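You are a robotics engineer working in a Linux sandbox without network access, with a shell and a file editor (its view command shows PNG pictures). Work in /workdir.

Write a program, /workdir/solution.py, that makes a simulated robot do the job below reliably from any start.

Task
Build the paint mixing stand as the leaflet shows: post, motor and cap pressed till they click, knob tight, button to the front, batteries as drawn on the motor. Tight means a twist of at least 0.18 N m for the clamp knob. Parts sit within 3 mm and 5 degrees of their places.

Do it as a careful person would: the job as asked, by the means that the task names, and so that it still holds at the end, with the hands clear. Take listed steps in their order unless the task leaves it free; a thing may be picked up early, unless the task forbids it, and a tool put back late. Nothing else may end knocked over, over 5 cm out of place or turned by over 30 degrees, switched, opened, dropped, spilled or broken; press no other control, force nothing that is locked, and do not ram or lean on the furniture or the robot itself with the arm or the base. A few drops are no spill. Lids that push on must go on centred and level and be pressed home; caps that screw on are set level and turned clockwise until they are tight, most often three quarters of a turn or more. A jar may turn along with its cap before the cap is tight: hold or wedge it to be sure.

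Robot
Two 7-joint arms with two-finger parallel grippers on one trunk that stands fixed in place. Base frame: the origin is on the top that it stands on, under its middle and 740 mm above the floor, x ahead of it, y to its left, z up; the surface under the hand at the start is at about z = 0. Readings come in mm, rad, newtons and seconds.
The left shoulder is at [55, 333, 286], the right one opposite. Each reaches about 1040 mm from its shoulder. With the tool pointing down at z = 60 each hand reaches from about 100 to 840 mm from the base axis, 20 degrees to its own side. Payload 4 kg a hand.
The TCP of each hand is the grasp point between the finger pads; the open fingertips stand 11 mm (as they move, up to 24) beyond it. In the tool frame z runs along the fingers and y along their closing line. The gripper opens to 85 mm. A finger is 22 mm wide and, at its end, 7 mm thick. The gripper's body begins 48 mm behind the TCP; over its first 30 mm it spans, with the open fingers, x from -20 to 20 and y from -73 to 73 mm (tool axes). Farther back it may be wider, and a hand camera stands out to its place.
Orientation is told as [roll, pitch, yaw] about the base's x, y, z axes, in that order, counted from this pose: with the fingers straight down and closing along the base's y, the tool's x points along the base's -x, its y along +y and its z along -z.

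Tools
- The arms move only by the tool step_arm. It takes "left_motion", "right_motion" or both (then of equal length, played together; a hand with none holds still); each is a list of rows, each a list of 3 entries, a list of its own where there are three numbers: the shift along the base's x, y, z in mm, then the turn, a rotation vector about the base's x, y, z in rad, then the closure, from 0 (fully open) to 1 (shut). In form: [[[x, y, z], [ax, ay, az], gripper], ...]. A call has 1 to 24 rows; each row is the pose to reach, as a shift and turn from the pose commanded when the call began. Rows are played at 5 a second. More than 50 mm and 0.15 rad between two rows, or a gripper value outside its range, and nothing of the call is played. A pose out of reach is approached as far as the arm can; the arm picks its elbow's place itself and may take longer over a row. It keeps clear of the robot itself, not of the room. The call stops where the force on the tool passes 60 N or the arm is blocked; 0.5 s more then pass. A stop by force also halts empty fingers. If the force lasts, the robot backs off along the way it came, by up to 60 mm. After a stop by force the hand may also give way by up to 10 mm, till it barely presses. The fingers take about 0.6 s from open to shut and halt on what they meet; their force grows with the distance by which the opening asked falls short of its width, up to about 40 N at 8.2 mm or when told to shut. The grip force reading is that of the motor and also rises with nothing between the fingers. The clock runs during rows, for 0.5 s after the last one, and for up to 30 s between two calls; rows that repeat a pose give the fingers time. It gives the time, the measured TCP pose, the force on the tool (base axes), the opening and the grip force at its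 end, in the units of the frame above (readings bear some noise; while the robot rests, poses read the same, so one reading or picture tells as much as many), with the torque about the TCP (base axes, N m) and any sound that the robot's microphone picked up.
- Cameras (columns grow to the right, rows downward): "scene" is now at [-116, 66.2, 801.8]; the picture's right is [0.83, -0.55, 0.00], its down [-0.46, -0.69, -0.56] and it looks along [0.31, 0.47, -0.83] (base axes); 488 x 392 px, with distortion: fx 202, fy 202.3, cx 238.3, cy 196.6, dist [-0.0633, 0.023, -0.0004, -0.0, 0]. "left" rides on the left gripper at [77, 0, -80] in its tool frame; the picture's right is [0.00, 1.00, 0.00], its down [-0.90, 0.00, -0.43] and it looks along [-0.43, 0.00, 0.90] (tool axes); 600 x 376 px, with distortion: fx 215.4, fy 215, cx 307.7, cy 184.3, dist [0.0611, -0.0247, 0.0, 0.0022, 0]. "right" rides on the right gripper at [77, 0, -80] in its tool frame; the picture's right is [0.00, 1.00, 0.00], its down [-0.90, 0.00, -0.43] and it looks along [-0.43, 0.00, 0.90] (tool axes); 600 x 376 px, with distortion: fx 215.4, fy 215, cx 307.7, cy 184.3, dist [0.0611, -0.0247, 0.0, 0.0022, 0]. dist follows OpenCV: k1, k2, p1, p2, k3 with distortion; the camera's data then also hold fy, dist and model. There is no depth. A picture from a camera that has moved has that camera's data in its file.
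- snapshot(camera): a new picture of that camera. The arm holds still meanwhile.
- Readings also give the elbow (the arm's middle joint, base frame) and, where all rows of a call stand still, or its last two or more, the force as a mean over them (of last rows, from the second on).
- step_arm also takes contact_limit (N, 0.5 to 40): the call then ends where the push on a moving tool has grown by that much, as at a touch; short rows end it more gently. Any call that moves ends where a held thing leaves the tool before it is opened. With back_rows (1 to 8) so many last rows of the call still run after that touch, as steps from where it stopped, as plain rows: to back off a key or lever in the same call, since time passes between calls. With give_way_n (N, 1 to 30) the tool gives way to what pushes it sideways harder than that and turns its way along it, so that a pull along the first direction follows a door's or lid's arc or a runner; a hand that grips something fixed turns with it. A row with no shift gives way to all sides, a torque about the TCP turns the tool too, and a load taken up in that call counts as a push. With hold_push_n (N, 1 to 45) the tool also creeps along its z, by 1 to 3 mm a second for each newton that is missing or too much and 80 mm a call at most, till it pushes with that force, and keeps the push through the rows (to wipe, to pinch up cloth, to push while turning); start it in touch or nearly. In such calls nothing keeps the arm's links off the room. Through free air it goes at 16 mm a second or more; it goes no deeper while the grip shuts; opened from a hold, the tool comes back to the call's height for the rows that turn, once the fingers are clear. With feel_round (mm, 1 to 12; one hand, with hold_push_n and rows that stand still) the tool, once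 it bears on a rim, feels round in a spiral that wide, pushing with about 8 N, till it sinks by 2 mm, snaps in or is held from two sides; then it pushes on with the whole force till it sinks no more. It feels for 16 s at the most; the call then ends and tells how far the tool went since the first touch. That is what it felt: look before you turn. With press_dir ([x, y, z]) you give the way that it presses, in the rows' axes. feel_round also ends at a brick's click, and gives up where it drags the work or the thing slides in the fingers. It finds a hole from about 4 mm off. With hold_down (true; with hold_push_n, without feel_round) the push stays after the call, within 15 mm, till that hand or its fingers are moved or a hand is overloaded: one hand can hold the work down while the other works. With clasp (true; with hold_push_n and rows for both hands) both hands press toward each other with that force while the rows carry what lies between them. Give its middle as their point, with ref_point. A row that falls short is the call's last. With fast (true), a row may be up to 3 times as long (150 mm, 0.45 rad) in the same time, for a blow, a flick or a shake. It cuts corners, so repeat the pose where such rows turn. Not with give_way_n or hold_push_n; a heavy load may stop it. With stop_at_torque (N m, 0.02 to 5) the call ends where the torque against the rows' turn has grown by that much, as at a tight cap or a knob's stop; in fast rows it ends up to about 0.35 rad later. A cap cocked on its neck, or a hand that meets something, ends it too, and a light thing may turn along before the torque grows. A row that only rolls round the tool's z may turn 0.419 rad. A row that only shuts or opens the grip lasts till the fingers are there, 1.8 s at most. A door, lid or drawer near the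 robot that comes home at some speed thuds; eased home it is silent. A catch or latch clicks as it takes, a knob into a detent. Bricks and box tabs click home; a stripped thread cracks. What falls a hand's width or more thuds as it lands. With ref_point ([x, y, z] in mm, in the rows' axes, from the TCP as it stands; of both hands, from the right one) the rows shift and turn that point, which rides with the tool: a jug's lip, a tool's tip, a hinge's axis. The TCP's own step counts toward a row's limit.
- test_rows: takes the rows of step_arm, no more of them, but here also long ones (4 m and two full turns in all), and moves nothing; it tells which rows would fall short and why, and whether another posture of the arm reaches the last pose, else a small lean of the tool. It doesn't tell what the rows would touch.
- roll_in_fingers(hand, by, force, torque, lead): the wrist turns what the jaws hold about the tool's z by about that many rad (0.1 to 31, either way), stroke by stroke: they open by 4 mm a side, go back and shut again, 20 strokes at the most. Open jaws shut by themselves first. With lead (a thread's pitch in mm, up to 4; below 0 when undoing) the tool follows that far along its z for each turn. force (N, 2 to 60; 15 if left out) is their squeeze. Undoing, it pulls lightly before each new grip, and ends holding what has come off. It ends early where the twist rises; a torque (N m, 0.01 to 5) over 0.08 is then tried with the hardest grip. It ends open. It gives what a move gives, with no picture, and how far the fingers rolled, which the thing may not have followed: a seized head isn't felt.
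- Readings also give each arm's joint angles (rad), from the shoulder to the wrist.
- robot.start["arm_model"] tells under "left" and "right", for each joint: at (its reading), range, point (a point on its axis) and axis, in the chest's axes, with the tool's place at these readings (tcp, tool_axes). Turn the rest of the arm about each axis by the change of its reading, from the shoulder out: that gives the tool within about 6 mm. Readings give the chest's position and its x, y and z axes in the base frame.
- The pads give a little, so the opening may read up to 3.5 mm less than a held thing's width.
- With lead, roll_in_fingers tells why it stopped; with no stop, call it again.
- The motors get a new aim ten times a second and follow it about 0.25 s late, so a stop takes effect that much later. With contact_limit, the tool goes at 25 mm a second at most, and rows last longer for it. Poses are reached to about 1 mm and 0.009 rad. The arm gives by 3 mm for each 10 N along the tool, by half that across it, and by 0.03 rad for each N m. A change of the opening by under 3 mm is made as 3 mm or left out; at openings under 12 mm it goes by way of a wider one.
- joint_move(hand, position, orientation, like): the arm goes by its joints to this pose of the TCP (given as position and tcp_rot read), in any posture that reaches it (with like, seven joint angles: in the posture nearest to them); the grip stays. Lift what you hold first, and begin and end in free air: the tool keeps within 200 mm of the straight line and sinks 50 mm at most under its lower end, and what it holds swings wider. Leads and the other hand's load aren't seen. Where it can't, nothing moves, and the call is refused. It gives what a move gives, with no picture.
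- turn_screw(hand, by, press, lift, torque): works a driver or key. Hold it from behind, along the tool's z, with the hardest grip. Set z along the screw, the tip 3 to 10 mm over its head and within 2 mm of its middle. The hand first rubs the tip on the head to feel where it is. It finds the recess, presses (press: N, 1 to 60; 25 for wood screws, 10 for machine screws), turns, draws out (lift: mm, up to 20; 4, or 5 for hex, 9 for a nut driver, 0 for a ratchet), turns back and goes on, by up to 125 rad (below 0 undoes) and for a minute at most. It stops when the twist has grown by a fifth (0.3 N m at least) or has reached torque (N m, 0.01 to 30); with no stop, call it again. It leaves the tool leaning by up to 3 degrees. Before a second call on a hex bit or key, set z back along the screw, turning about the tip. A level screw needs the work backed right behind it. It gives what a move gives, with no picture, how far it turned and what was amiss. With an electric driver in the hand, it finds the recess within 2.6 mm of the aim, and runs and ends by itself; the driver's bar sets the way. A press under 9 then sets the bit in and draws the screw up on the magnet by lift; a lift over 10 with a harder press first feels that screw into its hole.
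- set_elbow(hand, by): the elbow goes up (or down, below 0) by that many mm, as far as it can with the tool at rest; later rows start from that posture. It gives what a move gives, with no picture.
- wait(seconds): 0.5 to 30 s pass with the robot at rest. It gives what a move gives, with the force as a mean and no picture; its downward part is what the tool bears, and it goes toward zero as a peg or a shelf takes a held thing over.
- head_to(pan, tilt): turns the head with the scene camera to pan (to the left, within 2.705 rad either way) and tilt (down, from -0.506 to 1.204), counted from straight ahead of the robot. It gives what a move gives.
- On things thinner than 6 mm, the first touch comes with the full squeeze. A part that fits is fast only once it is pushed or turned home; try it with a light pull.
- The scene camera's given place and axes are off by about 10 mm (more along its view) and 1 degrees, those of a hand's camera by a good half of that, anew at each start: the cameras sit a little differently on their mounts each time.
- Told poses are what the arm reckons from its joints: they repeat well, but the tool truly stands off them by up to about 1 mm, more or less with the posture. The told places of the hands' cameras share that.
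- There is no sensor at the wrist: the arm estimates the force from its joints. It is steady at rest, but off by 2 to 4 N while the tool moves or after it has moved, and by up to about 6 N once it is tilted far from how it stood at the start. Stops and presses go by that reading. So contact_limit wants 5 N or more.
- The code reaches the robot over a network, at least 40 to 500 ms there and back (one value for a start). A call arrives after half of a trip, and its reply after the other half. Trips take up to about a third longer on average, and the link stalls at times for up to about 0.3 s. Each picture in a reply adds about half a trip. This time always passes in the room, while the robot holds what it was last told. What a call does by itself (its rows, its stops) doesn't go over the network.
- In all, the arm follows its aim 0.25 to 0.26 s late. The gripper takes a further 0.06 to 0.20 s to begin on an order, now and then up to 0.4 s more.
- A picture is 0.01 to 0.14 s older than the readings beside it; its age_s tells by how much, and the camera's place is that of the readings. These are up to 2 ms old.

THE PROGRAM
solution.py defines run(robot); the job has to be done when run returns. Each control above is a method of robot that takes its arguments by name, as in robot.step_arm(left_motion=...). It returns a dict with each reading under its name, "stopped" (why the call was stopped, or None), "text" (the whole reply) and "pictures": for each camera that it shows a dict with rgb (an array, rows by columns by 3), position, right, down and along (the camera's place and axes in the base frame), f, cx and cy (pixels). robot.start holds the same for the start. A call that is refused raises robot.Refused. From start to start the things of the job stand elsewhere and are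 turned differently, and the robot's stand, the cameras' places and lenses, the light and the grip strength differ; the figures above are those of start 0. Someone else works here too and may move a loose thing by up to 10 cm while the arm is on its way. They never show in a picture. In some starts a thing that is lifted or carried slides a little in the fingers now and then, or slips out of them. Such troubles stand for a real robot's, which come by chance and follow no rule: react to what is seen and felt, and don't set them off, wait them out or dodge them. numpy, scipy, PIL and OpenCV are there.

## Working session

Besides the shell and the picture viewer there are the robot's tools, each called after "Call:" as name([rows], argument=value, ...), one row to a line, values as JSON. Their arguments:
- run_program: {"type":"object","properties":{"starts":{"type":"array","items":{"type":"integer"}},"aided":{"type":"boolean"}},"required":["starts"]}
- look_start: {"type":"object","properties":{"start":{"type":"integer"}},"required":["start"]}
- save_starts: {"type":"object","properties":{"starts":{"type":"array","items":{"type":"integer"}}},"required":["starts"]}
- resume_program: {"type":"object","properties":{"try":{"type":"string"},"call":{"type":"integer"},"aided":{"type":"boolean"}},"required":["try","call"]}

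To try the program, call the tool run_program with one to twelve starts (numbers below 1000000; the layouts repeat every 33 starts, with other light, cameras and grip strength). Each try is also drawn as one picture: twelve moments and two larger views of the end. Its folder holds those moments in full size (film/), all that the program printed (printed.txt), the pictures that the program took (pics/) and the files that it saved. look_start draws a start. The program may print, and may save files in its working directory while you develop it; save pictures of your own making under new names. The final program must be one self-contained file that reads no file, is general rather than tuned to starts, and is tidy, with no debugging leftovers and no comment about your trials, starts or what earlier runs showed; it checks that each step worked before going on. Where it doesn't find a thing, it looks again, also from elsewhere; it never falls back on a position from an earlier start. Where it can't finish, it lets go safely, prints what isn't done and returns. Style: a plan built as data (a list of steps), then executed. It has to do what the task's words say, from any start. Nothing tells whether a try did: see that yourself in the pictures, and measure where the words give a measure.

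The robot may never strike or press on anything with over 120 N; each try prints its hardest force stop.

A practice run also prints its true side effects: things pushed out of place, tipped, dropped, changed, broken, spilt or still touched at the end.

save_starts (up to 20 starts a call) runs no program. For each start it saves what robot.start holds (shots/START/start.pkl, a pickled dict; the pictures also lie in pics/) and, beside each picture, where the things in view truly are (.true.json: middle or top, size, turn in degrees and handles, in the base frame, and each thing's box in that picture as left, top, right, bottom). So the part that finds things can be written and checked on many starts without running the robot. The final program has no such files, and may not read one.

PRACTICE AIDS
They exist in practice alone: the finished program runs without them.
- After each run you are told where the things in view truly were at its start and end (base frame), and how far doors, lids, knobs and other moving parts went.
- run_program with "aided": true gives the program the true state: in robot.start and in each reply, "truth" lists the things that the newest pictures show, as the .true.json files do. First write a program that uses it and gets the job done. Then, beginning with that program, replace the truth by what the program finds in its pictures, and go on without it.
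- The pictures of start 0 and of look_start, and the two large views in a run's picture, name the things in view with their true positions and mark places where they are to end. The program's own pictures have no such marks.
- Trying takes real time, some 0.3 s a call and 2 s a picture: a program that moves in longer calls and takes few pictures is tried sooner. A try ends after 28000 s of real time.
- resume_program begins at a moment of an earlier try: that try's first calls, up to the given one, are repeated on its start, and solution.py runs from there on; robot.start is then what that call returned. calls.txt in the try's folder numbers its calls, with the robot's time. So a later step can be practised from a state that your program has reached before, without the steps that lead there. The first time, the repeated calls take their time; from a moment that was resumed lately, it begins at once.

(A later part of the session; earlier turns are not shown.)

```bash
cd /workdir && cat src/d_view.py src/e_kin.py src/f_world.py
```

```text
# ----------------------------------------------------------------------------
# Pictures, and fitting shapes to their edges
# ----------------------------------------------------------------------------

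CAMERA_MOUNT = pose((77, 0, -80), np.array(
    [[0, -math.cos(0.445), -math.sin(0.445)], [1, 0, 0], [0, -math.sin(0.445), math.cos(0.445)]]))


class View:
    """One picture with its lens, the pose told for its camera, and the robot as it stood."""

    def __init__(self, picture, side, tool, opening, spheres):
        self.rgb = np.asarray(picture['rgb'], np.float32)
        self.smooth = cv2.GaussianBlur(self.rgb, (0, 0), 0.6)
        self.focal = np.array([picture['f'], picture.get('fy', picture['f'])], float)
        self.centre = np.array([picture['cx'], picture['cy']], float)
        self.dist = np.array(picture.get('dist', np.zeros(5)), float)
        axes = Rotation.from_matrix(np.c_[picture['right'], picture['down'], picture['along']]).as_matrix()
        self.told = self.camera = pose(picture['position'], axes)
        self.side, self.tool, self.opening, self.spheres = side, tool, opening, spheres
        self.blocked = np.zeros(self.rgb.shape[:2], bool)

    def mount(self, correction, margin):
        """Corrects the camera's pose, and blocks out the robot with a margin in mm."""
        self.camera = self.told @ correction
        mask = np.zeros(self.rgb.shape[:2], np.uint8)
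        pads, links, body = gripper(round(min(self.opening, FULL_OPENING)))
        ball = unit(np.array(list(itertools.product((-1, -0.4, 0.4, 1), repeat=3))))
        hulls = [apply(self.tool, solid.skin(12))[:, None] + margin * ball[::3] for solid in pads + links + body[:2]]
        hulls += [sphere[:3] + (sphere[3] + margin) * ball for sphere in self.spheres]
        for hull in hulls:
            local = apply(inverse(self.camera), hull.reshape(-1, 3))
            local = local[local[:, 2] > 5]
            if len(local) > 2:
                cv2.fillConvexPoly(mask, cv2.convexHull(np.rint(self.pixels(local)).astype(np.int32)), 1)
        self.blocked = mask > 0
        return self

    def pixels(self, local):
        """Pixels of points given in the camera's own frame."""
        depth = np.maximum(local[..., 2], 1.0)
        x, y = local[..., 0] / depth, local[..., 1] / depth
        r = np.minimum(x * x + y * y, 3.2)
        k1, k2, p1, p2, k3 = self.dist
        gain = 1 + r * (k1 + r * (k2 + r * k3))
        a, b = np.clip(x, -2, 2), np.clip(y, -2, 2)
        u = x * gain + 2 * p1 * a * b + p2 * (r + 2 * a * a)
        v = y * gain + p1 * (r + 2 * b * b) + 2 * p2 * a * b
        return np.stack([u, v], -1) * self.focal + self.centre

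    def project(self, points, camera=None):
        """Pixels of base-frame points, and whether each lies in the clear part of the picture."""
        local = apply(inverse(self.camera if camera is None else camera), points)
        uv = self.pixels(local)
        height, width = self.blocked.shape
        u, v = np.rint(uv[..., 0]).astype(int), np.rint(uv[..., 1]).astype(int)
        seen = (local[..., 2] > 15) & (u > 2) & (u < width - 3) & (v > 2) & (v < height - 3)
        seen &= ~self.blocked[np.clip(v, 0, height - 1), np.clip(u, 0, width - 1)]
        return uv, seen

    def sample(self, image, uv):
        flat = np.asarray(uv, np.float32).reshape(-1, 2)
        padded = np.pad(flat, ((0, -len(flat) % 512), (0, 0))).reshape(-1, 512, 2)
        values = cv2.remap(image, padded, None, cv2.INTER_LINEAR, borderMode=cv2.BORDER_REPLICATE)
        return values.reshape((-1,) + image.shape[2:])[:len(flat)].reshape(uv.shape[:-1] + image.shape[2:])


@dataclass
class Marks:
    """Points on the visible edges of a shape, each with the picture's edges found across it."""
    edge: np.ndarray
    along: np.ndarray
    points: np.ndarray
    normal: np.ndarray
    found: np.ndarray
    strength: np.ndarray
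    weight: np.ndarray


def mark_edges(view, camera, shape, T, reach, screens=None, spacing=5.0):
    """Looks for picture edges within reach pixels of the shape's edges at pose T."""
    to_camera = inverse(camera) @ T
    eye = inverse(to_camera)[:3, 3]
    facing = np.einsum('ekj,ej->ek', shape.normals, eye - shape.ends.mean(1)) > 0
    shown = np.flatnonzero(np.where(shape.sharp, facing.any(1), facing[:, 0] != facing[:, 1]))
    ends = view.pixels(apply(to_camera, shape.ends[shown]))
    length = np.minimum(np.linalg.norm(ends[:, 1] - ends[:, 0], axis=1), 400)
    count = np.where(length > 1.2, np.maximum(1, np.rint(length / spacing)), 0).astype(int)
    edge = np.repeat(shown, count)
    along = (np.arange(len(edge)) - np.repeat(np.cumsum(count) - count, count) + 0.5) / np.repeat(count, count)
    span = np.repeat(length / np.maximum(count, 1), count)
    direction = shape.ends[edge, 1] - shape.ends[edge, 0]
    points = shape.ends[edge, 0] + along[:, None] * direction
    uv, keep = view.project(apply(T, points), camera)
    keep[keep] = ~hidden(eye, points[keep], shape.triangles)
    if screens is not None:
        keep[keep] = ~hidden(camera[:3, 3], apply(T, points[keep]), screens, margin=1.5)
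    if not keep.any():
        return None
    edge, along, points, uv, span, direction = (a[keep] for a in (edge, along, points, uv, span, direction))
    tangent = unit(view.pixels(apply(to_camera, points + 0.1 * unit(direction))) - uv)
    normal = tangent[:, ::-1] * [1, -1]

    offsets = np.arange(-math.ceil(reach) - 1.5, math.ceil(reach) + 1.6, 0.5)
    sideways = np.linspace(-0.4, 0.4, 5)[None, :, None] * span[:, None, None] * tangent[:, None]
    grid = uv[:, None, None] + sideways[:, :, None] + offsets[None, None, :, None] * normal[:, None, None]
    profile = view.sample(view.smooth, grid).mean(1)
    slope = np.linalg.norm(profile[:, 2:] - profile[:, :-2], axis=2)
    left, middle, right = slope[:, :-2], slope[:, 1:-1], slope[:, 2:]
    peak = np.where((middle >= left) & (middle > right), middle, 0)
    place = offsets[2:-2] + 0.25 * (left - right) / np.minimum(left - 2 * middle + right, -1e-6)
    best = np.argsort(-peak, axis=1)[:, :4]
    found = np.take_along_axis(place, best, 1) + np.einsum('ij,ij->i', uv, normal)[:, None]

    between = uv[None] - uv[:, None]
    across = np.abs(np.einsum('ijk,ik->ij', between, normal))
    crowded = ((np.abs(np.einsum('ijk,ik->ij', between, tangent)) < 0.6 * spacing)
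               & (np.abs(tangent @ tangent.T) > 0.9) & (across > 0.7) & (across < 2.6) & (edge[None] != edge[:, None])
               & (np.abs(np.einsum('ijk,ik->ij', between, tangent)) < 3 * across))
    weight = np.minimum(span / spacing, 1.0) * np.where(crowded.any(1), 0.15, 1.0)
    return Marks(edge, along, points, normal, found, np.take_along_axis(peak, best, 1), weight)


def match(marks, uv, spread):
    """For marks now lying at uv: the offset to the likeliest picture edge, and how far to trust it."""
    offset = marks.found - np.einsum('ij,ij->i', uv, marks.normal)[:, None]
    clear = marks.strength ** 2 / (marks.strength ** 2 + 5.0 ** 2)
    likely = clear * (marks.strength + 1e-6) ** 0.3 * np.exp(-0.5 * (offset / spread) ** 2)
    pick = np.argmax(likely, axis=1)[:, None]
    offset, clear = np.take_along_axis(offset, pick, 1)[:, 0], np.take_along_axis(clear, pick, 1)[:, 0]
    return offset, clear * np.exp(-0.5 * (offset / spread) ** 2)


class Unknown:
    """A pose to be found: thought to be T, give or take sigma (mm, degrees) along and about the axes of a frame on it."""

    def __init__(self, T, sigma, frame=np.eye(4)):
        self.origin, self.back = T @ frame, inverse(frame)
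        self.scale = np.r_[sigma[:3], np.radians(sigma[3:])].astype(float)
        self.x = np.zeros(6)

    @property
    def frame(self):
        return self.origin @ nudge(self.x * self.scale)

    @property
    def pose(self):
        return self.frame @ self.back


@dataclass
class Sighting:
    """A shape in a view. Its pose is the place's, seen from carrier; errors are unknown moves of the camera."""
    view: View
    shape: Shape
    place: Unknown
    screens: np.ndarray = None
    errors: tuple = ()
    carrier: np.ndarray = field(default_factory=lambda: np.eye(4))
    marks: Marks = None
    support: float = 0.0
    count: float = 0.0

    @property
    def camera(self):
        return functools.reduce(np.matmul, [error.pose for error in self.errors], self.view.camera)

    def linearise(self, spread):
        """The marks' offsets from the picture's edges, their weights, and their slopes for each unknown."""
        marks, from_carrier = self.marks, inverse(self.camera) @ self.carrier
        local = apply(from_carrier @ self.place.pose, marks.points)
        uv = self.view.pixels(local)
        across = np.einsum('ikj,ij->ik', self.view.pixels(local[:, None] + 0.01 * np.eye(3)) - uv[:, None],
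                           marks.normal) / 0.01
        frame = from_carrier @ self.place.frame
        slopes = [np.c_[across @ frame[:3, :3], np.cross(local - frame[:3, 3], across) @ frame[:3, :3]] * self.place.scale]
        slopes += [-np.c_[across, np.cross(local, across)] * error.scale for error in self.errors]
        offset, trust = match(marks, uv, spread)
        self.support, self.count = marks.weight @ match(marks, uv, 0.8)[1], marks.weight.sum()
        return offset, marks.weight * trust / max(spread, 0.6) ** 2, np.concatenate(slopes, 1)


def adjust(sightings, reaches):
    """Moves the unknowns till the shapes' edges lie on those of the pictures. Returns the share that do."""
    unknowns = list(dict.fromkeys(u for s in sightings for u in (s.place, *s.errors)))
    for reach in reaches:
        for s in sightings:
            s.marks = mark_edges(s.view, s.camera, s.shape, s.carrier @ s.place.pose, reach, s.screens)
            s.support = s.count = 0.0
        for spread in np.geomspace(0.7 * reach, 0.3 * reach, 4):
            information, pull = np.eye(6 * len(unknowns)), -np.concatenate([u.x for u in unknowns])
            for s in (s for s in sightings if s.marks):
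                offset, weight, slope = s.linearise(spread)
                index = np.concatenate([6 * unknowns.index(u) + np.arange(6) for u in (s.place, *s.errors)])
                information[np.ix_(index, index)] += slope.T @ (slope * weight[:, None])
                pull[index] += slope.T @ (weight * offset)
            for unknown, step in zip(unknowns, np.linalg.solve(information, pull).reshape(-1, 6)):
                unknown.x = unknown.x + step
    return sum(s.support for s in sightings) / max(sum(s.count for s in sightings), 1e-6)
# ----------------------------------------------------------------------------
# The arms' kinematics
# ----------------------------------------------------------------------------

class Chain:
    """One arm's joints, for many postures at a time."""

    def __init__(self, model, chest):
        self.at = np.array(model['at'], float)
        self.low, self.high = np.array(model['range'], float).T
        self.points = apply(chest, model['point'])
        self.axes = unit(np.array(model['axis'], float)) @ chest[:3, :3].T
        axes = Rotation.from_matrix(np.array(model['tool_axes'], float).T).as_matrix()
        self.tool = chest @ pose(model['tcp'], axes)
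        self.cross = np.array([np.cross(np.eye(3), axis) for axis in self.axes])
        self.shoulder = self.points[1]

    def forward(self, q):
        """The tool's poses, and each joint's point and axis."""
        R, t = np.tile(np.eye(3), (len(q), 1, 1)), np.zeros((len(q), 3))
        points, axes = [], []
        for angle, point, axis, K in zip((q - self.at).T, self.points, self.axes, self.cross):
            points.append(R @ point + t)
            axes.append(R @ axis)
            R = R @ (np.eye(3) + np.sin(angle)[:, None, None] * K + (1 - np.cos(angle))[:, None, None] * (K @ K))
            t = points[-1] - R @ point
        T = np.tile(np.eye(4), (len(q), 1, 1))
        T[:, :3, :3], T[:, :3, 3] = R @ self.tool[:3, :3], R @ self.tool[:3, 3] + t
        return T, np.stack(points, 1), np.stack(axes, 1)

    def solve(self, goals, q, rounds=4):
        """The postures nearest to q that reach the goals, and whether they do."""
        for k in range(rounds + 1):
            T, points, axes = self.forward(q)
            twist = Rotation.from_matrix(goals[:, :3, :3] @ T[:, :3, :3].transpose(0, 2, 1)).as_rotvec()
            error = np.c_[(goals[:, :3, 3] - T[:, :3, 3]) / 300, twist]
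            if k == rounds:
                return q, np.linalg.norm(error, axis=1) < 6e-3
            J = np.concatenate([np.cross(axes, T[:, None, :3, 3] - points) / 300, axes], 2)
            step = (J @ np.linalg.solve(J.transpose(0, 2, 1) @ J + 2e-4 * np.eye(6), error[..., None]))[..., 0]
            q = q + step / np.maximum(1, np.abs(step).max(1, keepdims=True) / 0.5)

    def postures(self, goals):
        """Elbow-up postures that reach the goals, and whether they do."""
        wrist = wrist_of(goals) - self.shoulder
        upper, fore = (np.linalg.norm(self.points[k + 2] - self.points[k]) for k in (1, 3))
        far = np.linalg.norm(wrist, axis=1)
        q = np.zeros((len(goals), 7))
        q[:, 3] = np.arccos(np.clip((far ** 2 - upper ** 2 - fore ** 2) / (2 * upper * fore), -0.99, 0.99))
        q[:, 1] = np.arccos(wrist[:, 2] / far) - np.arctan2(fore * np.sin(q[:, 3]), upper + fore * np.cos(q[:, 3]))
        q[:, 0] = np.arctan2(wrist[:, 1], wrist[:, 0]) * np.sign(self.axes[0][2])
        _, _, axes = self.forward(q)
        forearm = axes[:, 4] * np.sign(self.axes[6] @ self.tool[:3, 2])
        q[:, 5] = np.arccos(np.clip(np.einsum('ij,ij->i', forearm, goals[:, :3, 2]), -1, 1))
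        q[:, 4] = angle_about(axes[:, 4], axes[:, 5], np.cross(forearm, goals[:, :3, 2]))
        T, _, axes = self.forward(q)
        q[:, 6] = angle_about(axes[:, 6], T[:, :3, 0], goals[:, :3, 0])
        q, reached = self.solve(goals, q)
        q[:, 6] = (q[:, 6] + math.pi) % (2 * math.pi) - math.pi
        return q, reached

    def slack(self, q):
        """How far each posture is from its nearest joint stop, or from a stretched elbow or wrist."""
        room = np.minimum(q - self.low, self.high - q)
        room[:, 3] = np.minimum(3 * room[:, 3], q[:, 3] - 0.3)
        room[:, 5] = 2 * np.minimum(room[:, 5], q[:, 5])
        room[:, 6] *= 0.8
        return room.min(1)

    def links(self, q):
        """Centres of spheres that cover the upper arm and the forearm."""
        _, points, _ = self.forward(q)
        shoulder, elbow, wrist = (points[:, [k]] for k in (1, 3, 5))
        share = np.linspace(0, 1, 7)[1:, None]
        return np.concatenate([shoulder + share * (elbow - shoulder), elbow + share * (wrist - elbow)], 1)

    def spheres(self, q, with_hand=True):
        """Rows of centre and radius that cover the arm in one posture."""
        links = self.links(q[None])[0]
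        hand = apply(self.forward(q[None])[0][0], HAND_SPHERES[:, :3])
        arm = np.c_[links, np.full(len(links), LINK_RADIUS)]
        return np.r_[arm, np.c_[hand, HAND_SPHERES[:, 3]]] if with_hand else arm


def wrist_of(tools):
    return tools[..., :3, 3] - tools[..., :3, 2] * WRIST_BEHIND


def angle_about(axis, a, b):
    return np.arctan2(np.einsum('ij,ij->i', axis, np.cross(a, b)), np.einsum('ij,ij->i', a, b))


def tool_pose(position, yaw=0.0, pitch=0.0, roll=0.0):
    return shift(*position) @ turn(Z, yaw) @ turn(Y, pitch) @ turn(X, roll) @ pose(axes=TOOL_DOWN)
# ----------------------------------------------------------------------------
# What stands on the table
# ----------------------------------------------------------------------------

CELL = 10.0
GRID_LOW, GRID_HIGH = np.array([-80.0, -520.0]), np.array([720.0, 800.0])
TALLEST = 275.0


@dataclass(eq=False)
class Thing:
    kind: Kind
    pose: np.ndarray
    fitted: bool = False

    @property
    def middle(self):
        return apply(self.pose, self.kind.middle)


class Clutter:
    """All that is not part of the kit, as a height over each cell of the table."""

    def __init__(self, heights, bare):
        self.heights, self.bare = heights, bare
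        levels = (np.arange(45) + 0.5) * CELL
        filled = levels < heights[..., None]
        away = ndimage.distance_transform_edt(~filled) - 0.5 if filled.any() else np.full(filled.shape, 99.0)
        self.field = (away * CELL).astype(np.float32)

    @staticmethod
    def cells():
        lines = [np.arange(low + CELL / 2, high, CELL) for low, high in zip(GRID_LOW, GRID_HIGH)]
        return np.stack(np.meshgrid(*lines, indexing='ij'), -1)

    @classmethod
    def unknown(cls):
        shape = cls.cells().shape[:2]
        return cls(np.full(shape, TALLEST), np.zeros(shape, bool))

    def distance(self, points):
        index = (points - np.r_[GRID_LOW, 0]) / CELL - 0.5
        above = np.maximum(points[:, 2] - CELL * self.field.shape[2], 0)
        return ndimage.map_coordinates(self.field, index.T, order=1, mode='nearest') + above


@dataclass
class World:
    things: list
    clutter: Clutter
    spheres: np.ndarray = field(default_factory=lambda: np.zeros((0, 4)))

    def without(self, *gone):
        return World([thing for thing in self.things if thing not in gone], self.clutter, self.spheres)

    def plus(self, *more):
        return World(self.things + list(more), self.clutter, self.spheres)

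    def among(self, spheres):
        return World(self.things, self.clutter, spheres)

    def distance(self, points, enough, trunk=TRUNK + SHOULDERS):
        """How far points are from everything, exact up to enough; the table's height is known best."""
        least = np.minimum(self.clutter.distance(points), 2.5 * points[:, 2])
        bodies = [(thing.middle, thing.kind.radius, thing.pose, thing.kind.solids) for thing in self.things]
        bodies += [(solid.pose[:3, 3], np.linalg.norm(solid.half), np.eye(4), [solid]) for solid in trunk]
        square = np.einsum('ij,ij->i', points, points)
        for middle, radius, T, solids in bodies:
            near = np.flatnonzero(square - 2 * points @ middle + middle @ middle < (radius + enough) ** 2)
            if len(near):
                least[near] = np.minimum(least[near], distance_to(solids, apply(inverse(T), points[near])))
        for *middle, radius in self.spheres:
            away = np.sqrt(np.maximum(square - 2 * points @ middle + np.dot(middle, middle), 0))
            least = np.minimum(least, away - radius)
        return least

    def free_spots(self, count):
        """Places on the bare table that lie farthest from all things, and apart from each other."""
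        cells = Clutter.cells()
        room = ndimage.distance_transform_edt(self.clutter.bare) * CELL
        points = np.c_[cells.reshape(-1, 2), np.zeros(room.size)]
        for thing in self.things:
            outline = apply(thing.pose, thing.kind.skin)[::3, :2]
            room = np.minimum(room, cKDTree(outline).query(points[:, :2])[0].reshape(room.shape))
        room = np.minimum(room, distance_to(TRUNK, points + 20 * Z).reshape(room.shape) - 25)
        merit = np.where(room > 38, np.minimum(room, 85) - 0.12 * np.abs(cells[..., 0] - 290), -np.inf)
        merit[(cells[..., 0] < 130) | (cells[..., 0] > 480) | (cells[..., 1] < -220)] = -np.inf
        spots = []
        while len(spots) < count and np.isfinite(merit.max()):
            best = np.unravel_index(np.argmax(merit), merit.shape)
            spots.append(cells[best])
            merit[np.linalg.norm(cells - cells[best], axis=-1) < 70] = -np.inf
        return spots
```

```bash
cd /workdir && cat src/g_hand.py src/h_plan.py
```

```text
# ----------------------------------------------------------------------------
# Moving a hand
# ----------------------------------------------------------------------------

ROW_MM, ROW_DEGREES, CALL_ROWS = 44.0, 7.8, 22


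class Setback(Exception):
    """Something went wrong that another attempt may put right."""


class Link:
    """The robot, with its newest readings and the sounds heard so far."""

    def __init__(self, robot):
        self.robot, self.readings, self.sounds = robot, dict(robot.start), []

    def call(self, control, **arguments):
        try:
            reply = getattr(self.robot, control)(**arguments)
        except self.robot.Refused as refusal:
            raise Setback(f'{control} was refused: {refusal}') from refusal
        self.readings.update(reply)
        self.sounds += [line for line in reply['text'].splitlines() if line.startswith('heard')]
        return reply


def line(A, B):
    mm, degrees = gap(A, B)
    return np.array([blend(A, B, t) for t in np.linspace(0, 1, 2 + int(max(mm / 15, degrees / 4)))])


def paced(leg, pace):
    """Runs of rows along a leg of poses; each run starts and ends gently and fits into one call."""
    steps = np.array([gap(A, B) for A, B in zip(leg, leg[1:])]).reshape(-1, 2) / [ROW_MM, ROW_DEGREES] / pace
    along = np.r_[0, np.cumsum(steps.max(1))]
    if along[-1] < 1e-3:
        return []
    runs = math.ceil(along[-1] / (CALL_ROWS - 2))
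    rows = np.arange(math.ceil(along[-1] / runs + 1.6))
    speed = np.minimum(np.minimum(rows + 1, len(rows) - rows) / 2.5, 1)
    marks = (np.arange(runs)[:, None] + np.cumsum(speed) / speed.sum()) * along[-1] / runs
    index = np.minimum(np.interp(marks, along, np.arange(len(leg))), len(leg) - 1 - 1e-9)
    return [[blend(leg[int(i)], leg[int(i) + 1], i % 1) for i in run] for run in index]


class Hand:
    def __init__(self, link, side):
        self.link, self.side = link, side
        chest = pose(link.readings['chest position'], np.array(link.readings['chest axes'], float).T)
        self.chain = Chain(link.readings['arm_model'][side], chest)
        self.aim, self.asked = self.tool, min(self.opening, FULL_OPENING)
        self.load = self.grasp = None

    def read(self, name):
        return np.array(self.link.readings[f'{self.side}_{name}'], float)

    @property
    def tool(self):
        return pose(self.read('position'), Rotation.from_euler('xyz', self.read('tcp_rot')).as_matrix() @ TOOL_DOWN)

    @property
    def joints(self):
        return self.read('joint angles')

    @property
    def opening(self):
        return float(self.read('width'))

    def command(self, control, **arguments):
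        """A control that moves this hand in a way of its own."""
        reply = self.link.call(control, hand=self.side, **arguments)
        self.aim = self.tool
        return reply

    def play(self, poses, **options):
        """One call through the poses. Returns why it stopped early, or None."""
        closure = 1 - self.asked / FULL_OPENING
        rows = [[(T[:3, 3] - self.aim[:3, 3]).tolist(), rotation_between(self.aim, T).tolist(), closure] for T in poses]
        stopped = self.link.call('step_arm', **{f'{self.side}_motion': rows}, **options)['stopped']
        astray = stopped or 'hold_push_n' in options or gap(poses[-1], self.tool)[0] > 2.5
        self.aim = self.tool if astray else blend(poses[-1], self.tool, 0.3)
        return stopped

    def follow(self, legs, pace=1.0, **options):
        """Goes along the legs. Returns why it stopped early, or None."""
        calls = [[]]
        for run in (run for leg in legs for run in paced(leg, pace)):
            if len(calls[-1]) + len(run) > CALL_ROWS:
                calls.append([])
            calls[-1] += run
        for poses in filter(None, calls):
            stopped = self.play(poses, **options)
            if stopped:
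                return stopped
        return None

    def go(self, goal, pace=1.0, **options):
        return self.follow([line(self.aim, goal)], pace, **options)

    def stay(self, rows=2, **options):
        return self.play([self.aim] * rows, **options)

    def press(self, force, rows, **options):
        """Pushes straight down for a while."""
        return self.stay(rows, hold_push_n=force, press_dir=[0.0, 0.0, -1.0], **options)

    def open_to(self, opening):
        opening = float(np.clip(opening, 0, FULL_OPENING))
        if abs(opening - self.asked) > 1:
            self.asked = opening
            self.stay()

    def raise_elbow(self):
        """Brings the elbow back up where it has sagged to one side."""
        if abs(self.joints[2]) > 0.12:
            self.command('set_elbow', by=250)
# ----------------------------------------------------------------------------
# Planning: paths, places to look from, grips
# ----------------------------------------------------------------------------

LEAST_SLACK, LEAST_ROOM = 0.1, 1.5
APPROACHES = ((7.0, False), (7.0, True), (4.0, False), (4.0, True))
EXTRA_CARRY = 0.6
STAND_OFF = 75.0
PARKING = {'left': (150, 690, 390), 'right': (320, -600, 390)}


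@dataclass
class Hold:
    """A pose of the tool at a part, with the opening to come or go with and the pose to come from or go to."""
    tool: np.ndarray
    opening: float
    stand_off: np.ndarray


@dataclass
class Carry:
    """One hand's way with a part, from picking it up to putting it down."""
    hand: Hand
    grip: Grip
    pick: Hold
    place: Hold
    merit: float


def raised(T, height):
    return shift(z=height) @ T


def stand_off(tool, upward, distance):
    return raised(tool, distance) if upward else tool @ shift(z=-distance)


def height_to_clear(world, kind, T):
    """How far a part at pose T has to rise to be clear of what it stands in or among."""
    heights = np.arange(30, 181, 10)
    room = kind.cloud.clearance(np.array([raised(T, h) for h in heights]), world.distance, 15)
    return float(heights[np.argmax(room >= min(12, room.max()))])


class Reach:
    """What one hand can do in a world, the other hand being parked or in the posture given."""

    def __init__(self, hand, other, world, posture=None):
        self.hand, self.chain = hand, hand.chain
        self.world = world.among(other.chain.spheres(parked(other) if posture is None else posture))

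    def slack(self, tools):
        q, reached = self.chain.postures(tools)
        return q, np.where(reached, self.chain.slack(q), -1.0)

    def room(self, tools, q, opening, load=None, enough=12.0):
        """The least clearance of the gripper, the arm and the load (a kind and its grasp) at each tool pose."""
        least = gripper_cloud(round(min(opening, FULL_OPENING))).clearance(tools, self.world.distance, enough)
        links = self.chain.links(q)
        away = self.world.distance(links[:, 2:].reshape(-1, 3), LINK_RADIUS + enough, TRUNK)
        least = np.minimum(least, away.reshape(len(q), -1).min(1) - LINK_RADIUS)
        hand = HAND_SPHERES[:, :3] @ tools[:, :3, :3].transpose(0, 2, 1) + tools[:, None, :3, 3]
        own = np.linalg.norm(hand[:, :, None] - links[:, None, :5], axis=-1) - HAND_SPHERES[:, 3:] - LINK_RADIUS
        least = np.minimum(least, own.min((1, 2)) + 10)
        if load:
            least = np.minimum(least, load[0].cloud.clearance(tools @ load[1], self.world.distance, enough))
        return least

    def rise(self, start, level):
        """Poses from start up to a level, as far as the arm can; a stretched arm draws in as it rises."""
        tools = np.array([raised(start, h) for h in np.arange(0, max(level - start[2, 3], 0) + 1, 15)])
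        wrist = wrist_of(tools) - self.chain.shoulder
        reach = max(np.linalg.norm(wrist[0]), 690)
        allowed = np.sqrt(np.maximum(reach ** 2 - wrist[:, 2] ** 2, 0)) / np.linalg.norm(wrist[:, :2], axis=1)
        tools[:, :2, 3] -= wrist[:, :2] * np.maximum(1 - allowed, 0)[:, None]
        q, slack = self.slack(tools)
        fine = (slack >= min(slack[0], 0.15) - 0.03) & (np.abs(q - q[0]).max(1) < 2)
        count = max(int(np.cumprod(fine).sum()), 1)
        return tools[:count], q[:count]

    def swings(self, A, B, qa, qb, level):
        """Ways from A to B by turning the joints evenly: straight, or by a high posture halfway."""
        halfway = (qa + qb) / 2
        halfway[1:6] = 0.15, 0, 1.45, 0, 1.54
        for corners in ([qa, qb], [qa, halfway, qb]):
            q = np.concatenate([np.linspace(a, b, 2 + int(np.abs(a - b).max() / 0.05))[k > 0:]
                                for k, (a, b) in enumerate(zip(corners, corners[1:]))])
            tools = self.chain.forward(q)[0]
            tools[0], tools[-1] = A, B
            if level:
                tools = kept_level(tools)
                q, slack = self.slack(tools)
                if slack[1:-1].min(initial=1) < 0.05 or np.abs(np.diff(q, axis=0)).max() > 1:
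                    continue
            yield tools, q

    def path(self, start, goal, opening, load=None, wrist=None):
        """Legs of poses that lead from start to goal clear of everything, or None."""
        best, best_room = None, 8.0
        tried = set()
        for level in (0, 120, 190, 260, 330, 400, 470):
            (up, qu), (down, qd) = self.rise(start, level), self.rise(goal, level)
            if (len(up), len(down)) in tried:
                continue
            tried.add((len(up), len(down)))
            if wrist is not None:
                qu[:, 6] += np.rint((wrist - qu[0, 6]) / (2 * math.pi)) * 2 * math.pi
            ends = [self.room(tools, q, opening, load) for tools, q in ((up, qu), (down, qd))]
            if any(room.min() < min(room[0], 6) - 2 for room in ends):
                continue
            for swing, q in self.swings(up[-1], down[-1], qu[-1], qd[-1], load and load[0].level):
                room = self.room(swing, q, opening, load, 25).min()
                if room > best_room + 3:
                    best, best_room = [up, swing, down[::-1]], room
                if best_room > 21:
                    return best
        return best

    def rate(self, kind, T, tools, widths):
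        """How good each tool pose is for taking or leaving a part at T, and the best of the APPROACHES to it."""
        lift = height_to_clear(self.world, kind, T)
        merit, approach = np.full(len(tools), -np.inf), np.zeros(len(tools), int)
        slack, q = np.ones(len(tools)), np.zeros((len(tools), 7))

        def reachable(stage, at):
            there, here = self.slack(stage[at])
            return np.where(np.abs(there - q[at]).max(1) < 2, here, -1)

        def narrowed(at, room, stages, opening):
            for stage in stages:
                if len(at):
                    room[at] = np.minimum(room[at], self.room(stage[at], q[at], opening))
                    at = at[room[at] > LEAST_ROOM]
            return at

        at = np.flatnonzero(tools[:, 2, 2] < 0.1)
        if len(at):
            q[at], slack[at] = self.slack(tools[at])
        for width in np.unique(widths[at]):
            room = np.full(len(tools), 12.0)
            stages = [tools, raised(tools, lift / 2), raised(tools, lift)]
            fine = narrowed(at[(widths[at] == width) & (slack[at] > LEAST_SLACK)], room, stages, width)
            if len(fine):
                slack[fine] = np.minimum(slack[fine], reachable(stages[-1], fine))
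            for k, (finger_gap, upward) in enumerate(APPROACHES):
                stages = [stand_off(tools, upward, distance) for distance in (0, 15, 40, STAND_OFF)]
                wide, free = width + 2 * finger_gap, np.minimum(room, finger_gap + 3)
                left = fine[(slack[fine] > LEAST_SLACK) & (merit[fine] < 2.3)]
                if upward:
                    left = left[tools[left, 2, 2] > -0.99]
                    for stage in stages[1:]:
                        left = left[gripper_cloud(round(wide)).clearance(
                            inverse(T) @ stage[left], lambda points, _: distance_to(kind.solids, points), 2) > 1]
                left = narrowed(left, free, stages, wide)
                if len(left):
                    least = np.minimum(slack[left], reachable(stages[-1], left))
                    value = (4 - 6 / (free[left] + 1) - 0.2 / (np.maximum(least, 0) + 0.05)
                             - 1.6 * np.abs(1 + tools[left, 2, 2]) ** 0.7 - 0.3 * upward)
                    better = (value > merit[left]) & (least > LEAST_SLACK)
                    merit[left[better]], approach[left[better]] = value[better], k
        return merit, approach


def vantages(point, distance):
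    """Poses of the tool whose camera has a point in the clear part of its picture."""
    tools = np.array([tool_pose((0, 0, 0), yaw, pitch) for yaw in range(0, 360, 30) for pitch in (-28, -14, 0, 18)])
    cameras = tools @ CAMERA_MOUNT
    sights = unit(cameras[:, :3, 2] - 0.25 * cameras[:, :3, 1])
    tools[:, :3, 3] = point - distance * sights - cameras[:, :3, 3]
    return tools, sights


def kept_level(tools):
    """The same path of the wrist, the tool only turning about the vertical."""
    turned = tools[:, :3, :3] @ tools[0, :3, :3].T
    yaw = np.unwrap(np.arctan2(turned[:, 1, 0] - turned[:, 0, 1], turned[:, 0, 0] + turned[:, 1, 1]))
    level = np.array([turn(Z, math.degrees(a)) @ tools[0] for a in yaw])
    rest = rotation_between(level[-1], tools[-1])
    level = np.array([nudge(np.r_[0, 0, 0, rest * t]) @ T for t, T in zip(np.linspace(0, 1, len(level)), level)])
    level[:, :3, 3] = wrist_of(tools) + level[:, :3, 2] * WRIST_BEHIND
    return level


def parked(hand):
    """The posture in which a hand waits, its wrist rolled as it is now."""
    q = hand.chain.postures(tool_pose(PARKING[hand.side], 90)[None])[0][0]
    q[6] = np.clip(hand.joints[6], -2.4, 2.4)
    return q


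class Stop:
    """A part at rest in a world, and how well each hand and grip could hold it there."""

    def __init__(self, reaches, kind, T, wanted):
        self.reaches, self.kind, self.pose = reaches, kind, T
        self.tools = T @ kind.spins @ np.array([grip.tool for grip in kind.grips])[:, None]
        self.merit = np.full((len(reaches),) + self.tools.shape[:2], -np.inf)
        self.approach = np.zeros(self.merit.shape, int)
        widths = np.array([grip.width for grip in kind.grips])
        for k, (reach, mine) in enumerate(zip(reaches, np.broadcast_to(wanted, self.merit.shape[:2]))):
            if mine.any():
                rated = reach.rate(kind, T, self.tools[mine].reshape(-1, 4, 4), np.repeat(widths[mine], kind.symmetry))
                self.merit[k, mine], self.approach[k, mine] = (a.reshape(-1, kind.symmetry) for a in rated)
        self.best = self.merit.max(2)

    def holds(self, hand, grip, count=2):
        merit = self.merit[hand, grip]
        for spin in np.argsort(-merit)[:min(count, np.isfinite(merit).sum())]:
            finger_gap, upward = APPROACHES[self.approach[hand, grip, spin]]
            tool = self.tools[grip, spin]
            yield Hold(tool, self.kind.grips[grip].width + 2 * finger_gap, stand_off(tool, upward, STAND_OFF))

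    def links(self, other):
        """The merit of a carry from here to the other stop, for each hand and grip."""
        costs = [grip.cost for grip in self.kind.grips]
        return 0.8 * np.minimum(self.best, other.best) + 0.2 * np.maximum(self.best, other.best) - costs

    def carry_to(self, other):
        """The best carry to the other stop for which there is a path, or None."""
        merits = self.links(other)
        for index in np.argsort(-merits.ravel())[:min(3, np.isfinite(merits).sum())]:
            hand, k = np.unravel_index(index, merits.shape)
            reach, grip = other.reaches[hand], self.kind.grips[k]
            heights = [height_to_clear(stop.reaches[hand].world, self.kind, stop.pose) for stop in (self, other)]
            for pick, place in itertools.product(self.holds(hand, k), other.holds(hand, k)):
                if reach.path(raised(pick.tool, heights[0]), raised(place.tool, heights[1]),
                              grip.width, (self.kind, inverse(grip.tool))):
                    return Carry(reach.hand, grip, pick, place, merits[hand, k])
        return None


def plan_carries(hands, world, thing, target, later=None, shunned=()):
    """The carries that bring a thing to its target, by way of free spots where it must; [] if there is no way.

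    With later, a world to come, the thing is only put down where it can be fetched from in that world."""
    kind = thing.kind
    now, then = ([Reach(hand, other, w.without(thing)) for hand, other in (hands, hands[::-1])]
                 for w in (world, later or world))
    source = Stop(now, kind, thing.pose, [[(hand, grip) not in shunned for grip in kind.grips] for hand in hands])
    goal = Stop(then, kind, target, [grip.fits for grip in kind.grips])
    direct = None if later else source.carry_to(goal)
    ceiling = min(source.best.max(), goal.best.max())
    if not np.isfinite(ceiling) or (direct and direct.merit > ceiling - EXTRA_CARRY):
        return [direct] if direct else []

    def stops(reaches, rests, wanted):
        return [Stop(reaches, kind, shift(*spot) @ turn(Z, yaw) @ rest, wanted) for spot in spots for rest in rests
                for yaw in range(0, 360 // kind.symmetry if abs(rest[2, 2]) > 0.99 else 360, 30)]

    def merit(a, b):
        return a.links(b).max()

    def best_of(ways):
        scored = [(min(merits) + 0.1 * np.mean(merits) - EXTRA_CARRY * (len(merits) - 1), way) for merits, way in ways]
        for score, way in sorted(scored, key=lambda item: -item[0])[:8]:
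            carries = np.isfinite(score) and [a.carry_to(b) for a, b in way]
            if carries and all(carries):
                return score, carries
        return -np.inf, []

    spots = world.plus(*(later.things if later else ())).free_spots(8)
    firm = [rest for rest in kind.rests if abs(rest[2, 2] - target[2, 2]) < 0.1]
    lasts = [(stop, merit(stop, goal)) for stop in stops(then, firm, np.isfinite(goal.best))]
    lasts = [(Stop(now, kind, stop.pose, True), stop, value) for stop, value in lasts if np.isfinite(value)]
    found = [(1.1 * direct.merit, [direct]) if direct else (-np.inf, []),
             best_of([([merit(source, a), last], [(source, a), (b, goal)]) for a, b, last in lasts])]
    if max(score for score, _ in found) < min(ceiling, 2.5) - 2 * EXTRA_CARRY:
        rest = max(kind.rests, key=lambda rest: rest[2, :3] @ thing.pose[2, :3])
        firsts = [(stop, merit(source, stop)) for stop in stops(now, [rest], True)]
        found.append(best_of([([first, merit(stop, a), last], [(source, stop), (stop, a), (b, goal)])
                              for stop, first in firsts if np.isfinite(first) for a, b, last in lasts]))
    return max(found, key=lambda item: item[0])[1]
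```

```bash
cd /workdir && cat src/y_job.py dev/aided.py dev/truth.py dev/mk.sh
```

```text
# ----------------------------------------------------------------------------
# The job
# ----------------------------------------------------------------------------

@dataclass
class Step:
    """A part, and its seat on the part of an earlier step. Entry is how far over the seat it first meets a rim."""
    name: str
    kind: Kind
    parent: str
    seat: np.ndarray
    entry: float
    push: float = 0.0
    finish: str = ''


PLAN = [
    Step('post', POST, 'base', shift(-60, 0, 18), entry=30, push=22, finish='click'),
    Step('beaker', BEAKER, 'base', shift(40, 0, 18), entry=8),
    Step('arm', ARM, 'base', shift(-9.7, 0, 128), entry=26),
    Step('knob', KNOB, 'post', shift(0, 0, 130.3), entry=6, push=5, finish='tighten'),
    Step('whisk', WHISK, 'arm', shift(49.5, 0, -97.5), entry=118),
    Step('motor', MOTOR, 'arm', shift(49.5, 0, 14.3), entry=12, push=22, finish='click'),
    Step('left battery', BATTERY, 'motor', shift(-9, 0, 70), entry=32),
    Step('right battery', BATTERY, 'motor', shift(9, 0, 118.3) @ INVERTED, entry=32),
    Step('cap', CAP, 'motor', shift(0, 0, 93.8), entry=24, push=22, finish='click'),
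]

SURVEY = {'left': [((120, 640, 320), 180), ((400, 560, 320), 270), ((430, 300, 320), 180), ((310, 330, 320), 90),
                   ((230, 120, 320), 150)],
          'right': [((400, -150, 320), 90), ((200, -60, 320), 180), ((380, 50, 320), 270), ((300, 150, 320), 0)]}
ATTEMPTS = 5


class Job:
    def __init__(self, robot):
        self.link = Link(robot)
        self.hands = [Hand(self.link, 'left'), Hand(self.link, 'right')]
        self.eyes = Eyes(self.link, self.hands)
        self.world = World([], Clutter.unknown())
        self.built = {}

    # Getting about

    def other(self, hand):
        return self.hands[1 - self.hands.index(hand)]

    def reach(self, hand):
        return Reach(hand, self.other(hand), self.world.without(hand.load))

    def park(self, hand):
        goal = hand.chain.forward(parked(hand)[None])[0][0]
        if gap(hand.tool, goal)[0] > 30:
            other = self.other(hand)
            self.go_by(Reach(hand, other, self.world, other.joints), goal, FULL_OPENING)

    def travel(self, hand, goal, opening=None):
        self.park(self.other(hand))
        self.go_by(self.reach(hand), goal, hand.asked if opening is None else opening)

    def go_by(self, reach, goal, opening):
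        hand = reach.hand
        hand.raise_elbow()
        load = hand.load and (hand.load.kind, hand.grasp)
        legs = reach.path(hand.aim, goal, max(opening, hand.opening), load, hand.joints[6])
        if legs is None:
            raise Setback(f'the {hand.side} hand has no clear path')
        pace = 0.5 if load and load[0].level else 1.0
        self.expect_free(hand.follow(legs[:1], pace))
        hand.asked = opening
        self.expect_free(hand.follow(legs[1:], pace))
        hand.raise_elbow()
        if gap(hand.tool, goal)[0] > 8:
            raise Setback(f'the {hand.side} hand fell short')

    @staticmethod
    def expect_free(stopped):
        if stopped:
            raise Setback(f'a move was stopped: {stopped}')

    def look_at(self, hand, point, distance, earlier=()):
        """A picture of a point, from a side as unlike the earlier views as the hand can reach."""
        tools, sights = vantages(point, distance)
        reach = self.reach(hand)
        q, slack = reach.slack(tools)
        merit = np.where((slack > 0.2) & (reach.room(tools, q, FULL_OPENING, enough=25) > 20), 0.0, -np.inf)
        merit -= 0.08 * np.abs(q - hand.joints).max(1)
        for view in earlier:
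            merit -= 0.25 / (0.1 + np.linalg.norm(sights - unit(point - view.camera[:3, 3]), axis=1))
            merit -= 0.3 * np.maximum(tools[:, :3, 1] @ view.camera[:3, 0], 0)
        for k in np.argsort(-merit)[:min(3, np.isfinite(merit).sum())]:
            if reach.path(hand.aim, tools[k], FULL_OPENING, None, hand.joints[6]):
                self.travel(hand, tools[k], FULL_OPENING)
                return self.eyes.snap(hand)
        return None

    # Finding the kit

    def survey(self):
        views = []
        for hand in self.hands:
            for position, yaw in SURVEY[hand.side]:
                self.travel(hand, tool_pose(position, yaw, 5), FULL_OPENING)
                views.append(self.eyes.snap(hand))
        self.world = self.eyes.read_table(views)
        base = self.built['base'] = next(thing for thing in self.world.things if thing.kind is BASE)
        base.fitted = True
        close = []
        for hand in self.hands[::-1]:
            mine = []
            for _ in range(4):
                mine += filter(None, [self.look_at(hand, base.middle, 270, mine)])
            close += mine

    # Carrying

    def take(self, carry, thing):
        hand, grip = carry.hand, carry.grip
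        thing.pose = carry.pick.tool @ inverse(grip.tool)
        way_in = inverse(carry.pick.tool) @ carry.pick.stand_off
        self.travel(hand, carry.pick.stand_off, carry.pick.opening)
        self.eyes.refit(hand, thing, self.world)
        self.expect_free(hand.go(thing.pose @ grip.tool @ blend(np.eye(4), way_in, 0.4)))
        self.eyes.refit(hand, thing, self.world)
        self.expect_free(hand.go(thing.pose @ grip.tool, contact_limit=9))
        hand.open_to(grip.width - thing.kind.squeeze)
        if abs(hand.opening - grip.width) > 4:
            raise Setback(f'the grip on the {thing.kind.name} reads {hand.opening:.1f} mm')
        height = height_to_clear(self.world.without(thing), thing.kind, thing.pose)
        hand.load, hand.grasp = thing, inverse(grip.tool)
        self.expect_free(hand.go(raised(hand.aim, height), 0.5))
        self.eyes.refit_load(hand, self.world)

    def release(self, hand, hold):
        thing, hand.load = hand.load, None
        thing.pose = hand.tool @ hand.grasp
        hand.open_to(hold.opening)
        self.expect_free(hand.go(hand.aim @ inverse(hold.tool) @ hold.stand_off, 0.6))

    def bring_over(self, hand, goal):
        height = height_to_clear(self.world.without(hand.load), hand.load.kind, goal)
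        self.travel(hand, raised(goal, height) @ inverse(hand.grasp))

    def put_down(self, carry):
        hand, thing = carry.hand, carry.hand.load
        goal = carry.place.tool @ inverse(carry.grip.tool)
        self.bring_over(hand, goal)
        self.eyes.refit_load(hand, self.world)
        self.expect_free(hand.go(raised(goal, 6) @ inverse(hand.grasp), 0.5))
        hand.go(raised(goal, -1.5) @ inverse(hand.grasp), 0.04, contact_limit=5)
        self.release(hand, carry.place)
        thing.pose = goal
        self.eyes.refit(hand, thing, self.world)

    def seat_of(self, step):
        return self.built[step.parent].pose @ step.seat

    def insert(self, carry, step):
        hand, thing = carry.hand, carry.hand.load
        spin = inverse(self.seat_of(step)) @ carry.place.tool @ inverse(carry.grip.tool)

        def tool_at(height):
            return raised(self.seat_of(step) @ spin, height) @ inverse(hand.grasp)

        def proud():
            return hand.tool[2, 3] - tool_at(0)[2, 3]

        self.bring_over(hand, self.seat_of(step) @ spin)
        for height in (step.entry + 35, step.entry + 6):
            self.expect_free(hand.go(tool_at(height), 0.5))
            self.eyes.refit_load(hand, self.world)
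            self.eyes.refit(hand, self.built[step.parent], self.world)
        self.expect_free(hand.go(tool_at(step.entry + 3), 0.2))
        heard = len(self.link.sounds)
        hand.go(tool_at(-2), 0.1, contact_limit=6)
        print('   proud', proud(), 'off', hand.tool[:2, 3] - tool_at(0)[:2, 3])
        if proud() > 4 and step.finish != 'tighten':
            hand.press(max(step.push, 8), 5, feel_round=4)
            print('   proud', proud(), 'off', hand.tool[:2, 3] - tool_at(0)[:2, 3])
        if step.push:
            hand.press(step.push, 15)
            print('   proud', proud(), 'off', hand.tool[:2, 3] - tool_at(0)[:2, 3])
        self.eyes.snap(hand)
        if step.finish == 'tighten':
            for _ in range(8):
                reply = hand.command('roll_in_fingers', by=8, force=20, torque=0.35, lead=1.0)
                if 'torque' in (reply['stopped'] or ''):
                    break
            hand.asked = hand.opening
        self.release(hand, carry.place)
        self.eyes.refit(hand, thing, self.world)

    def do(self, step):
        loose = [thing for thing in self.world.things if thing.kind is step.kind and not thing.fitted]
        thing = max(loose, key=lambda thing: thing.pose[2, 2] * self.seat_of(step)[2, 2])
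        while True:
            carries = plan_carries(self.hands, self.world, thing, self.seat_of(step))
            print(step.name, [(c.hand.side, round(180 - lean(c.pick.tool)), round(180 - lean(c.place.tool)), round(c.merit, 1)) for c in carries])
            if not carries:
                raise Setback(f'there is no way to bring the {step.name} to its place')
            self.take(carries[0], thing)
            if len(carries) == 1:
                break
            self.put_down(carries[0])
        self.insert(carries[0], step)
        thing.fitted = True
        self.built[step.name] = thing
import pickle, os, traceback
np.set_printoptions(suppress=True,linewidth=200,precision=2)
_call=Link.call
def call(self,control,**a):
    r=_call(self,control,**a); self.n=getattr(self,'n',0)+1
    side=a.get('hand') or a.get('camera') or ('left' if 'left_motion' in a else 'right')
    opt={k:v for k,v in a.items() if 'motion' not in k and k not in('hand','camera','press_dir')}
    rows=a.get(side+'_motion')
    extra=[t for t in r['text'].split('\n') if t and not t.startswith(('time','left_','right_','chest','head','truth'))]
    if control!='snapshot' and (VERBOSE or opt or r['stopped']):
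        l=self.readings
        print(f"#{self.n} t{l['time']:.0f} {control} {side[0]} {len(rows) if rows else ''} {opt or ''}",np.array(l[side+'_position']),np.round(np.degrees(l[side+'_tcp_rot']),1),'F',np.array(l[side+'_ft_force']),'w',l[side+'_width'],l[side+'_finger_force'],'q',np.array(l[side+'_joint angles']),extra)
    return r
Link.call=call
SHOTS=[]
def record(link,hands,hand,tag=''):
    r=link.call('snapshot',camera=hand.side); d=dict(r['pictures'][hand.side]); d['hand']=hand.side
    d['tag']=f"{link.n} {tag}"; d['tools']={h.side:h.tool for h in hands}; d['widths']={h.side:h.opening for h in hands}; d['joints']={h.side:h.joints for h in hands}
    d['truth']=r.get('truth'); d['load']=hand.load and (hand.load.kind.name,hand.grasp)
    d['things']=[(t.kind.name,t.pose.copy(),t.fitted) for t in JOB.world.things]
    SHOTS.append(d); return d
class Eyes:
    def __init__(s,link,hands): s.link,s.hands=link,hands
    def snap(s,hand,tag=''):
        d=record(s.link,s.hands,hand,tag)
        v=View(d,pose(d['position'],np.c_[d['right'],d['down'],d['along']]),hand.side,hand.tool,hand.opening); v.truth=d['truth']; return v
    def read_table(s,views):
        ts=list({(t['name'],tuple(t['centre'])):t for v in views for t in v.truth}.values())
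        print(sorted(t['name'] for t in ts))
        return World([Thing(NAMES[t['name']],true_pose(t)) for t in ts if t['name'] in NAMES],true_clutter(ts))
    def refit(s,hand,thing,world):
        v=s.snap(hand,'see '+thing.kind.name)
        c=[t for t in v.truth if NAMES.get(t['name']) is thing.kind]
        if not c: print('   not in truth',thing.kind.name); return
        t=min(c,key=lambda t:np.linalg.norm(t['centre']-thing.middle)); print('   TRUE',t['name'],t['centre'],t['yaw'],t['tilt'],t['foot_top_z'],'believed',thing.middle)
        T=true_pose(t)
        if t['tilt']<8 and thing.fitted or thing.kind in(WHISK,) or t['tilt']>170 or t['tilt']<8: T=shift(*(np.array(t['centre'])-thing.middle)*[1,1,thing.fitted and thing.kind is not BASE])@thing.pose if thing.kind.symmetry>4 else T
        thing.pose=min((T@sp for sp in thing.kind.spins),key=lambda P:gap(P,thing.pose)[1])
    def refit_load(s,hand,world):
        v=s.snap(hand,'held '+hand.load.kind.name)
        c=[t for t in v.truth if NAMES.get(t['name']) is hand.load.kind];m=apply(hand.tool@hand.grasp,hand.load.kind.middle)
        if c: t=min(c,key=lambda t:np.linalg.norm(t['centre']-m)); print('   HELD',t['name'],t['centre'],t['yaw'],t['tilt'],'believed',m)
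KINDS={k.name:k for k in NAMES.values()}
def checkpoint(job,name):
    st=dict(n=job.link.n,things=[(t.kind.name,t.pose,t.fitted) for t in job.world.things],built={k:job.world.things.index(t) for k,t in job.built.items()},clutter=(job.world.clutter.heights,job.world.clutter.bare),asked=[h.asked for h in job.hands],model=job.link.readings['arm_model'],mounts=getattr(job.eyes,'mounts',None))
    pickle.dump(st,open(f'ck_{name}.pkl','wb')); print('CHECKPOINT',name,job.link.n)
def restore(robot,path):
    st=pickle.load(open(path,'rb')); robot.start['arm_model']=st['model']
    job=Job(robot); job.link.n=st['n']; job.world=World([Thing(KINDS[k],T,f) for k,T,f in st['things']],Clutter(*st['clutter']))
    job.built={k:job.world.things[i] for k,i in st['built'].items()}
    for h,a in zip(job.hands,st['asked']): h.asked=a
    if st['mounts']: job.eyes.mounts=st['mounts']
    return job
def run(robot):
    global JOB
    try:
        JOB=job=restore(robot,RESUME) if RESUME else Job(robot)
        if not RESUME: job.survey()
        for step in PLAN[:LAST]:
            if step.name in job.built: continue
            checkpoint(job,step.name.replace(' ','_')); job.do(step)
    except Exception: traceback.print_exc(file=__import__('sys').stdout)
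    finally: pickle.dump(SHOTS,open('shots.pkl','wb'))
NAMES={'green mixing beaker':BEAKER,'mixer arm':ARM,'long whisk':WHISK,'red-tipped battery':BATTERY,'square post':POST,'clamp knob':KNOB,'mixer motor':MOTOR,'battery cap':CAP,'whisk holder':HOLDER,'mixer stand base':BASE}
def true_pose(t):
    k=NAMES[t['name']];h=t['size'][2] if k is not CAP else 24.5
    tilt=t['tilt']
    if k is MOTOR and 95<tilt<103: tilt=99.2
    if k is POST and 84<tilt<89: tilt=86.7
    T=shift(*t['centre'])@turn(Z,t['yaw'])@turn(X,tilt)@shift(0,-1.0*(k is MOTOR and 0),-h/2)
    if tilt==0 and t['foot_top_z'][0]<1.5: T[2,3]=0
    if k is MOTOR and tilt==99.2: T[2,3]=27.9
    if k is POST and tilt==86.7: T[2,3]=10.0
    return T
def true_clutter(ts):
    cells=Clutter.cells();H=np.zeros(cells.shape[:2]);bare=np.ones(H.shape,bool)
    base=[t for t in ts if t['name']=='mixer stand base'][0]
    bare&=(cells[...,1]<base['centre'][1]+280)&(cells[...,0]>-60)&(cells[...,1]>base['centre'][1]-420)
    for t in ts:
        if t['name'] in NAMES: continue
        T=shift(*t['centre'][:2])@turn(Z,t['yaw'])
        p=apply(inverse(T),np.dstack([cells,0*H]))
        m=(np.abs(p[...,0])<t['size'][0]/2+5)&(np.abs(p[...,1])<t['size'][1]/2+5)
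        H[m]=np.maximum(H[m],t['foot_top_z'][1]);bare[m]=False
    bare&=cells[...,0]<470
    return Clutter(H,bare)
#!/bin/bash
# mk.sh "python settings"
cd /workdir; (cat src/[a-y]_*.py dev/truth.py dev/aided.py; echo "VERBOSE=False;RESUME=None;LAST=99"; echo "$1") > solution.py
```

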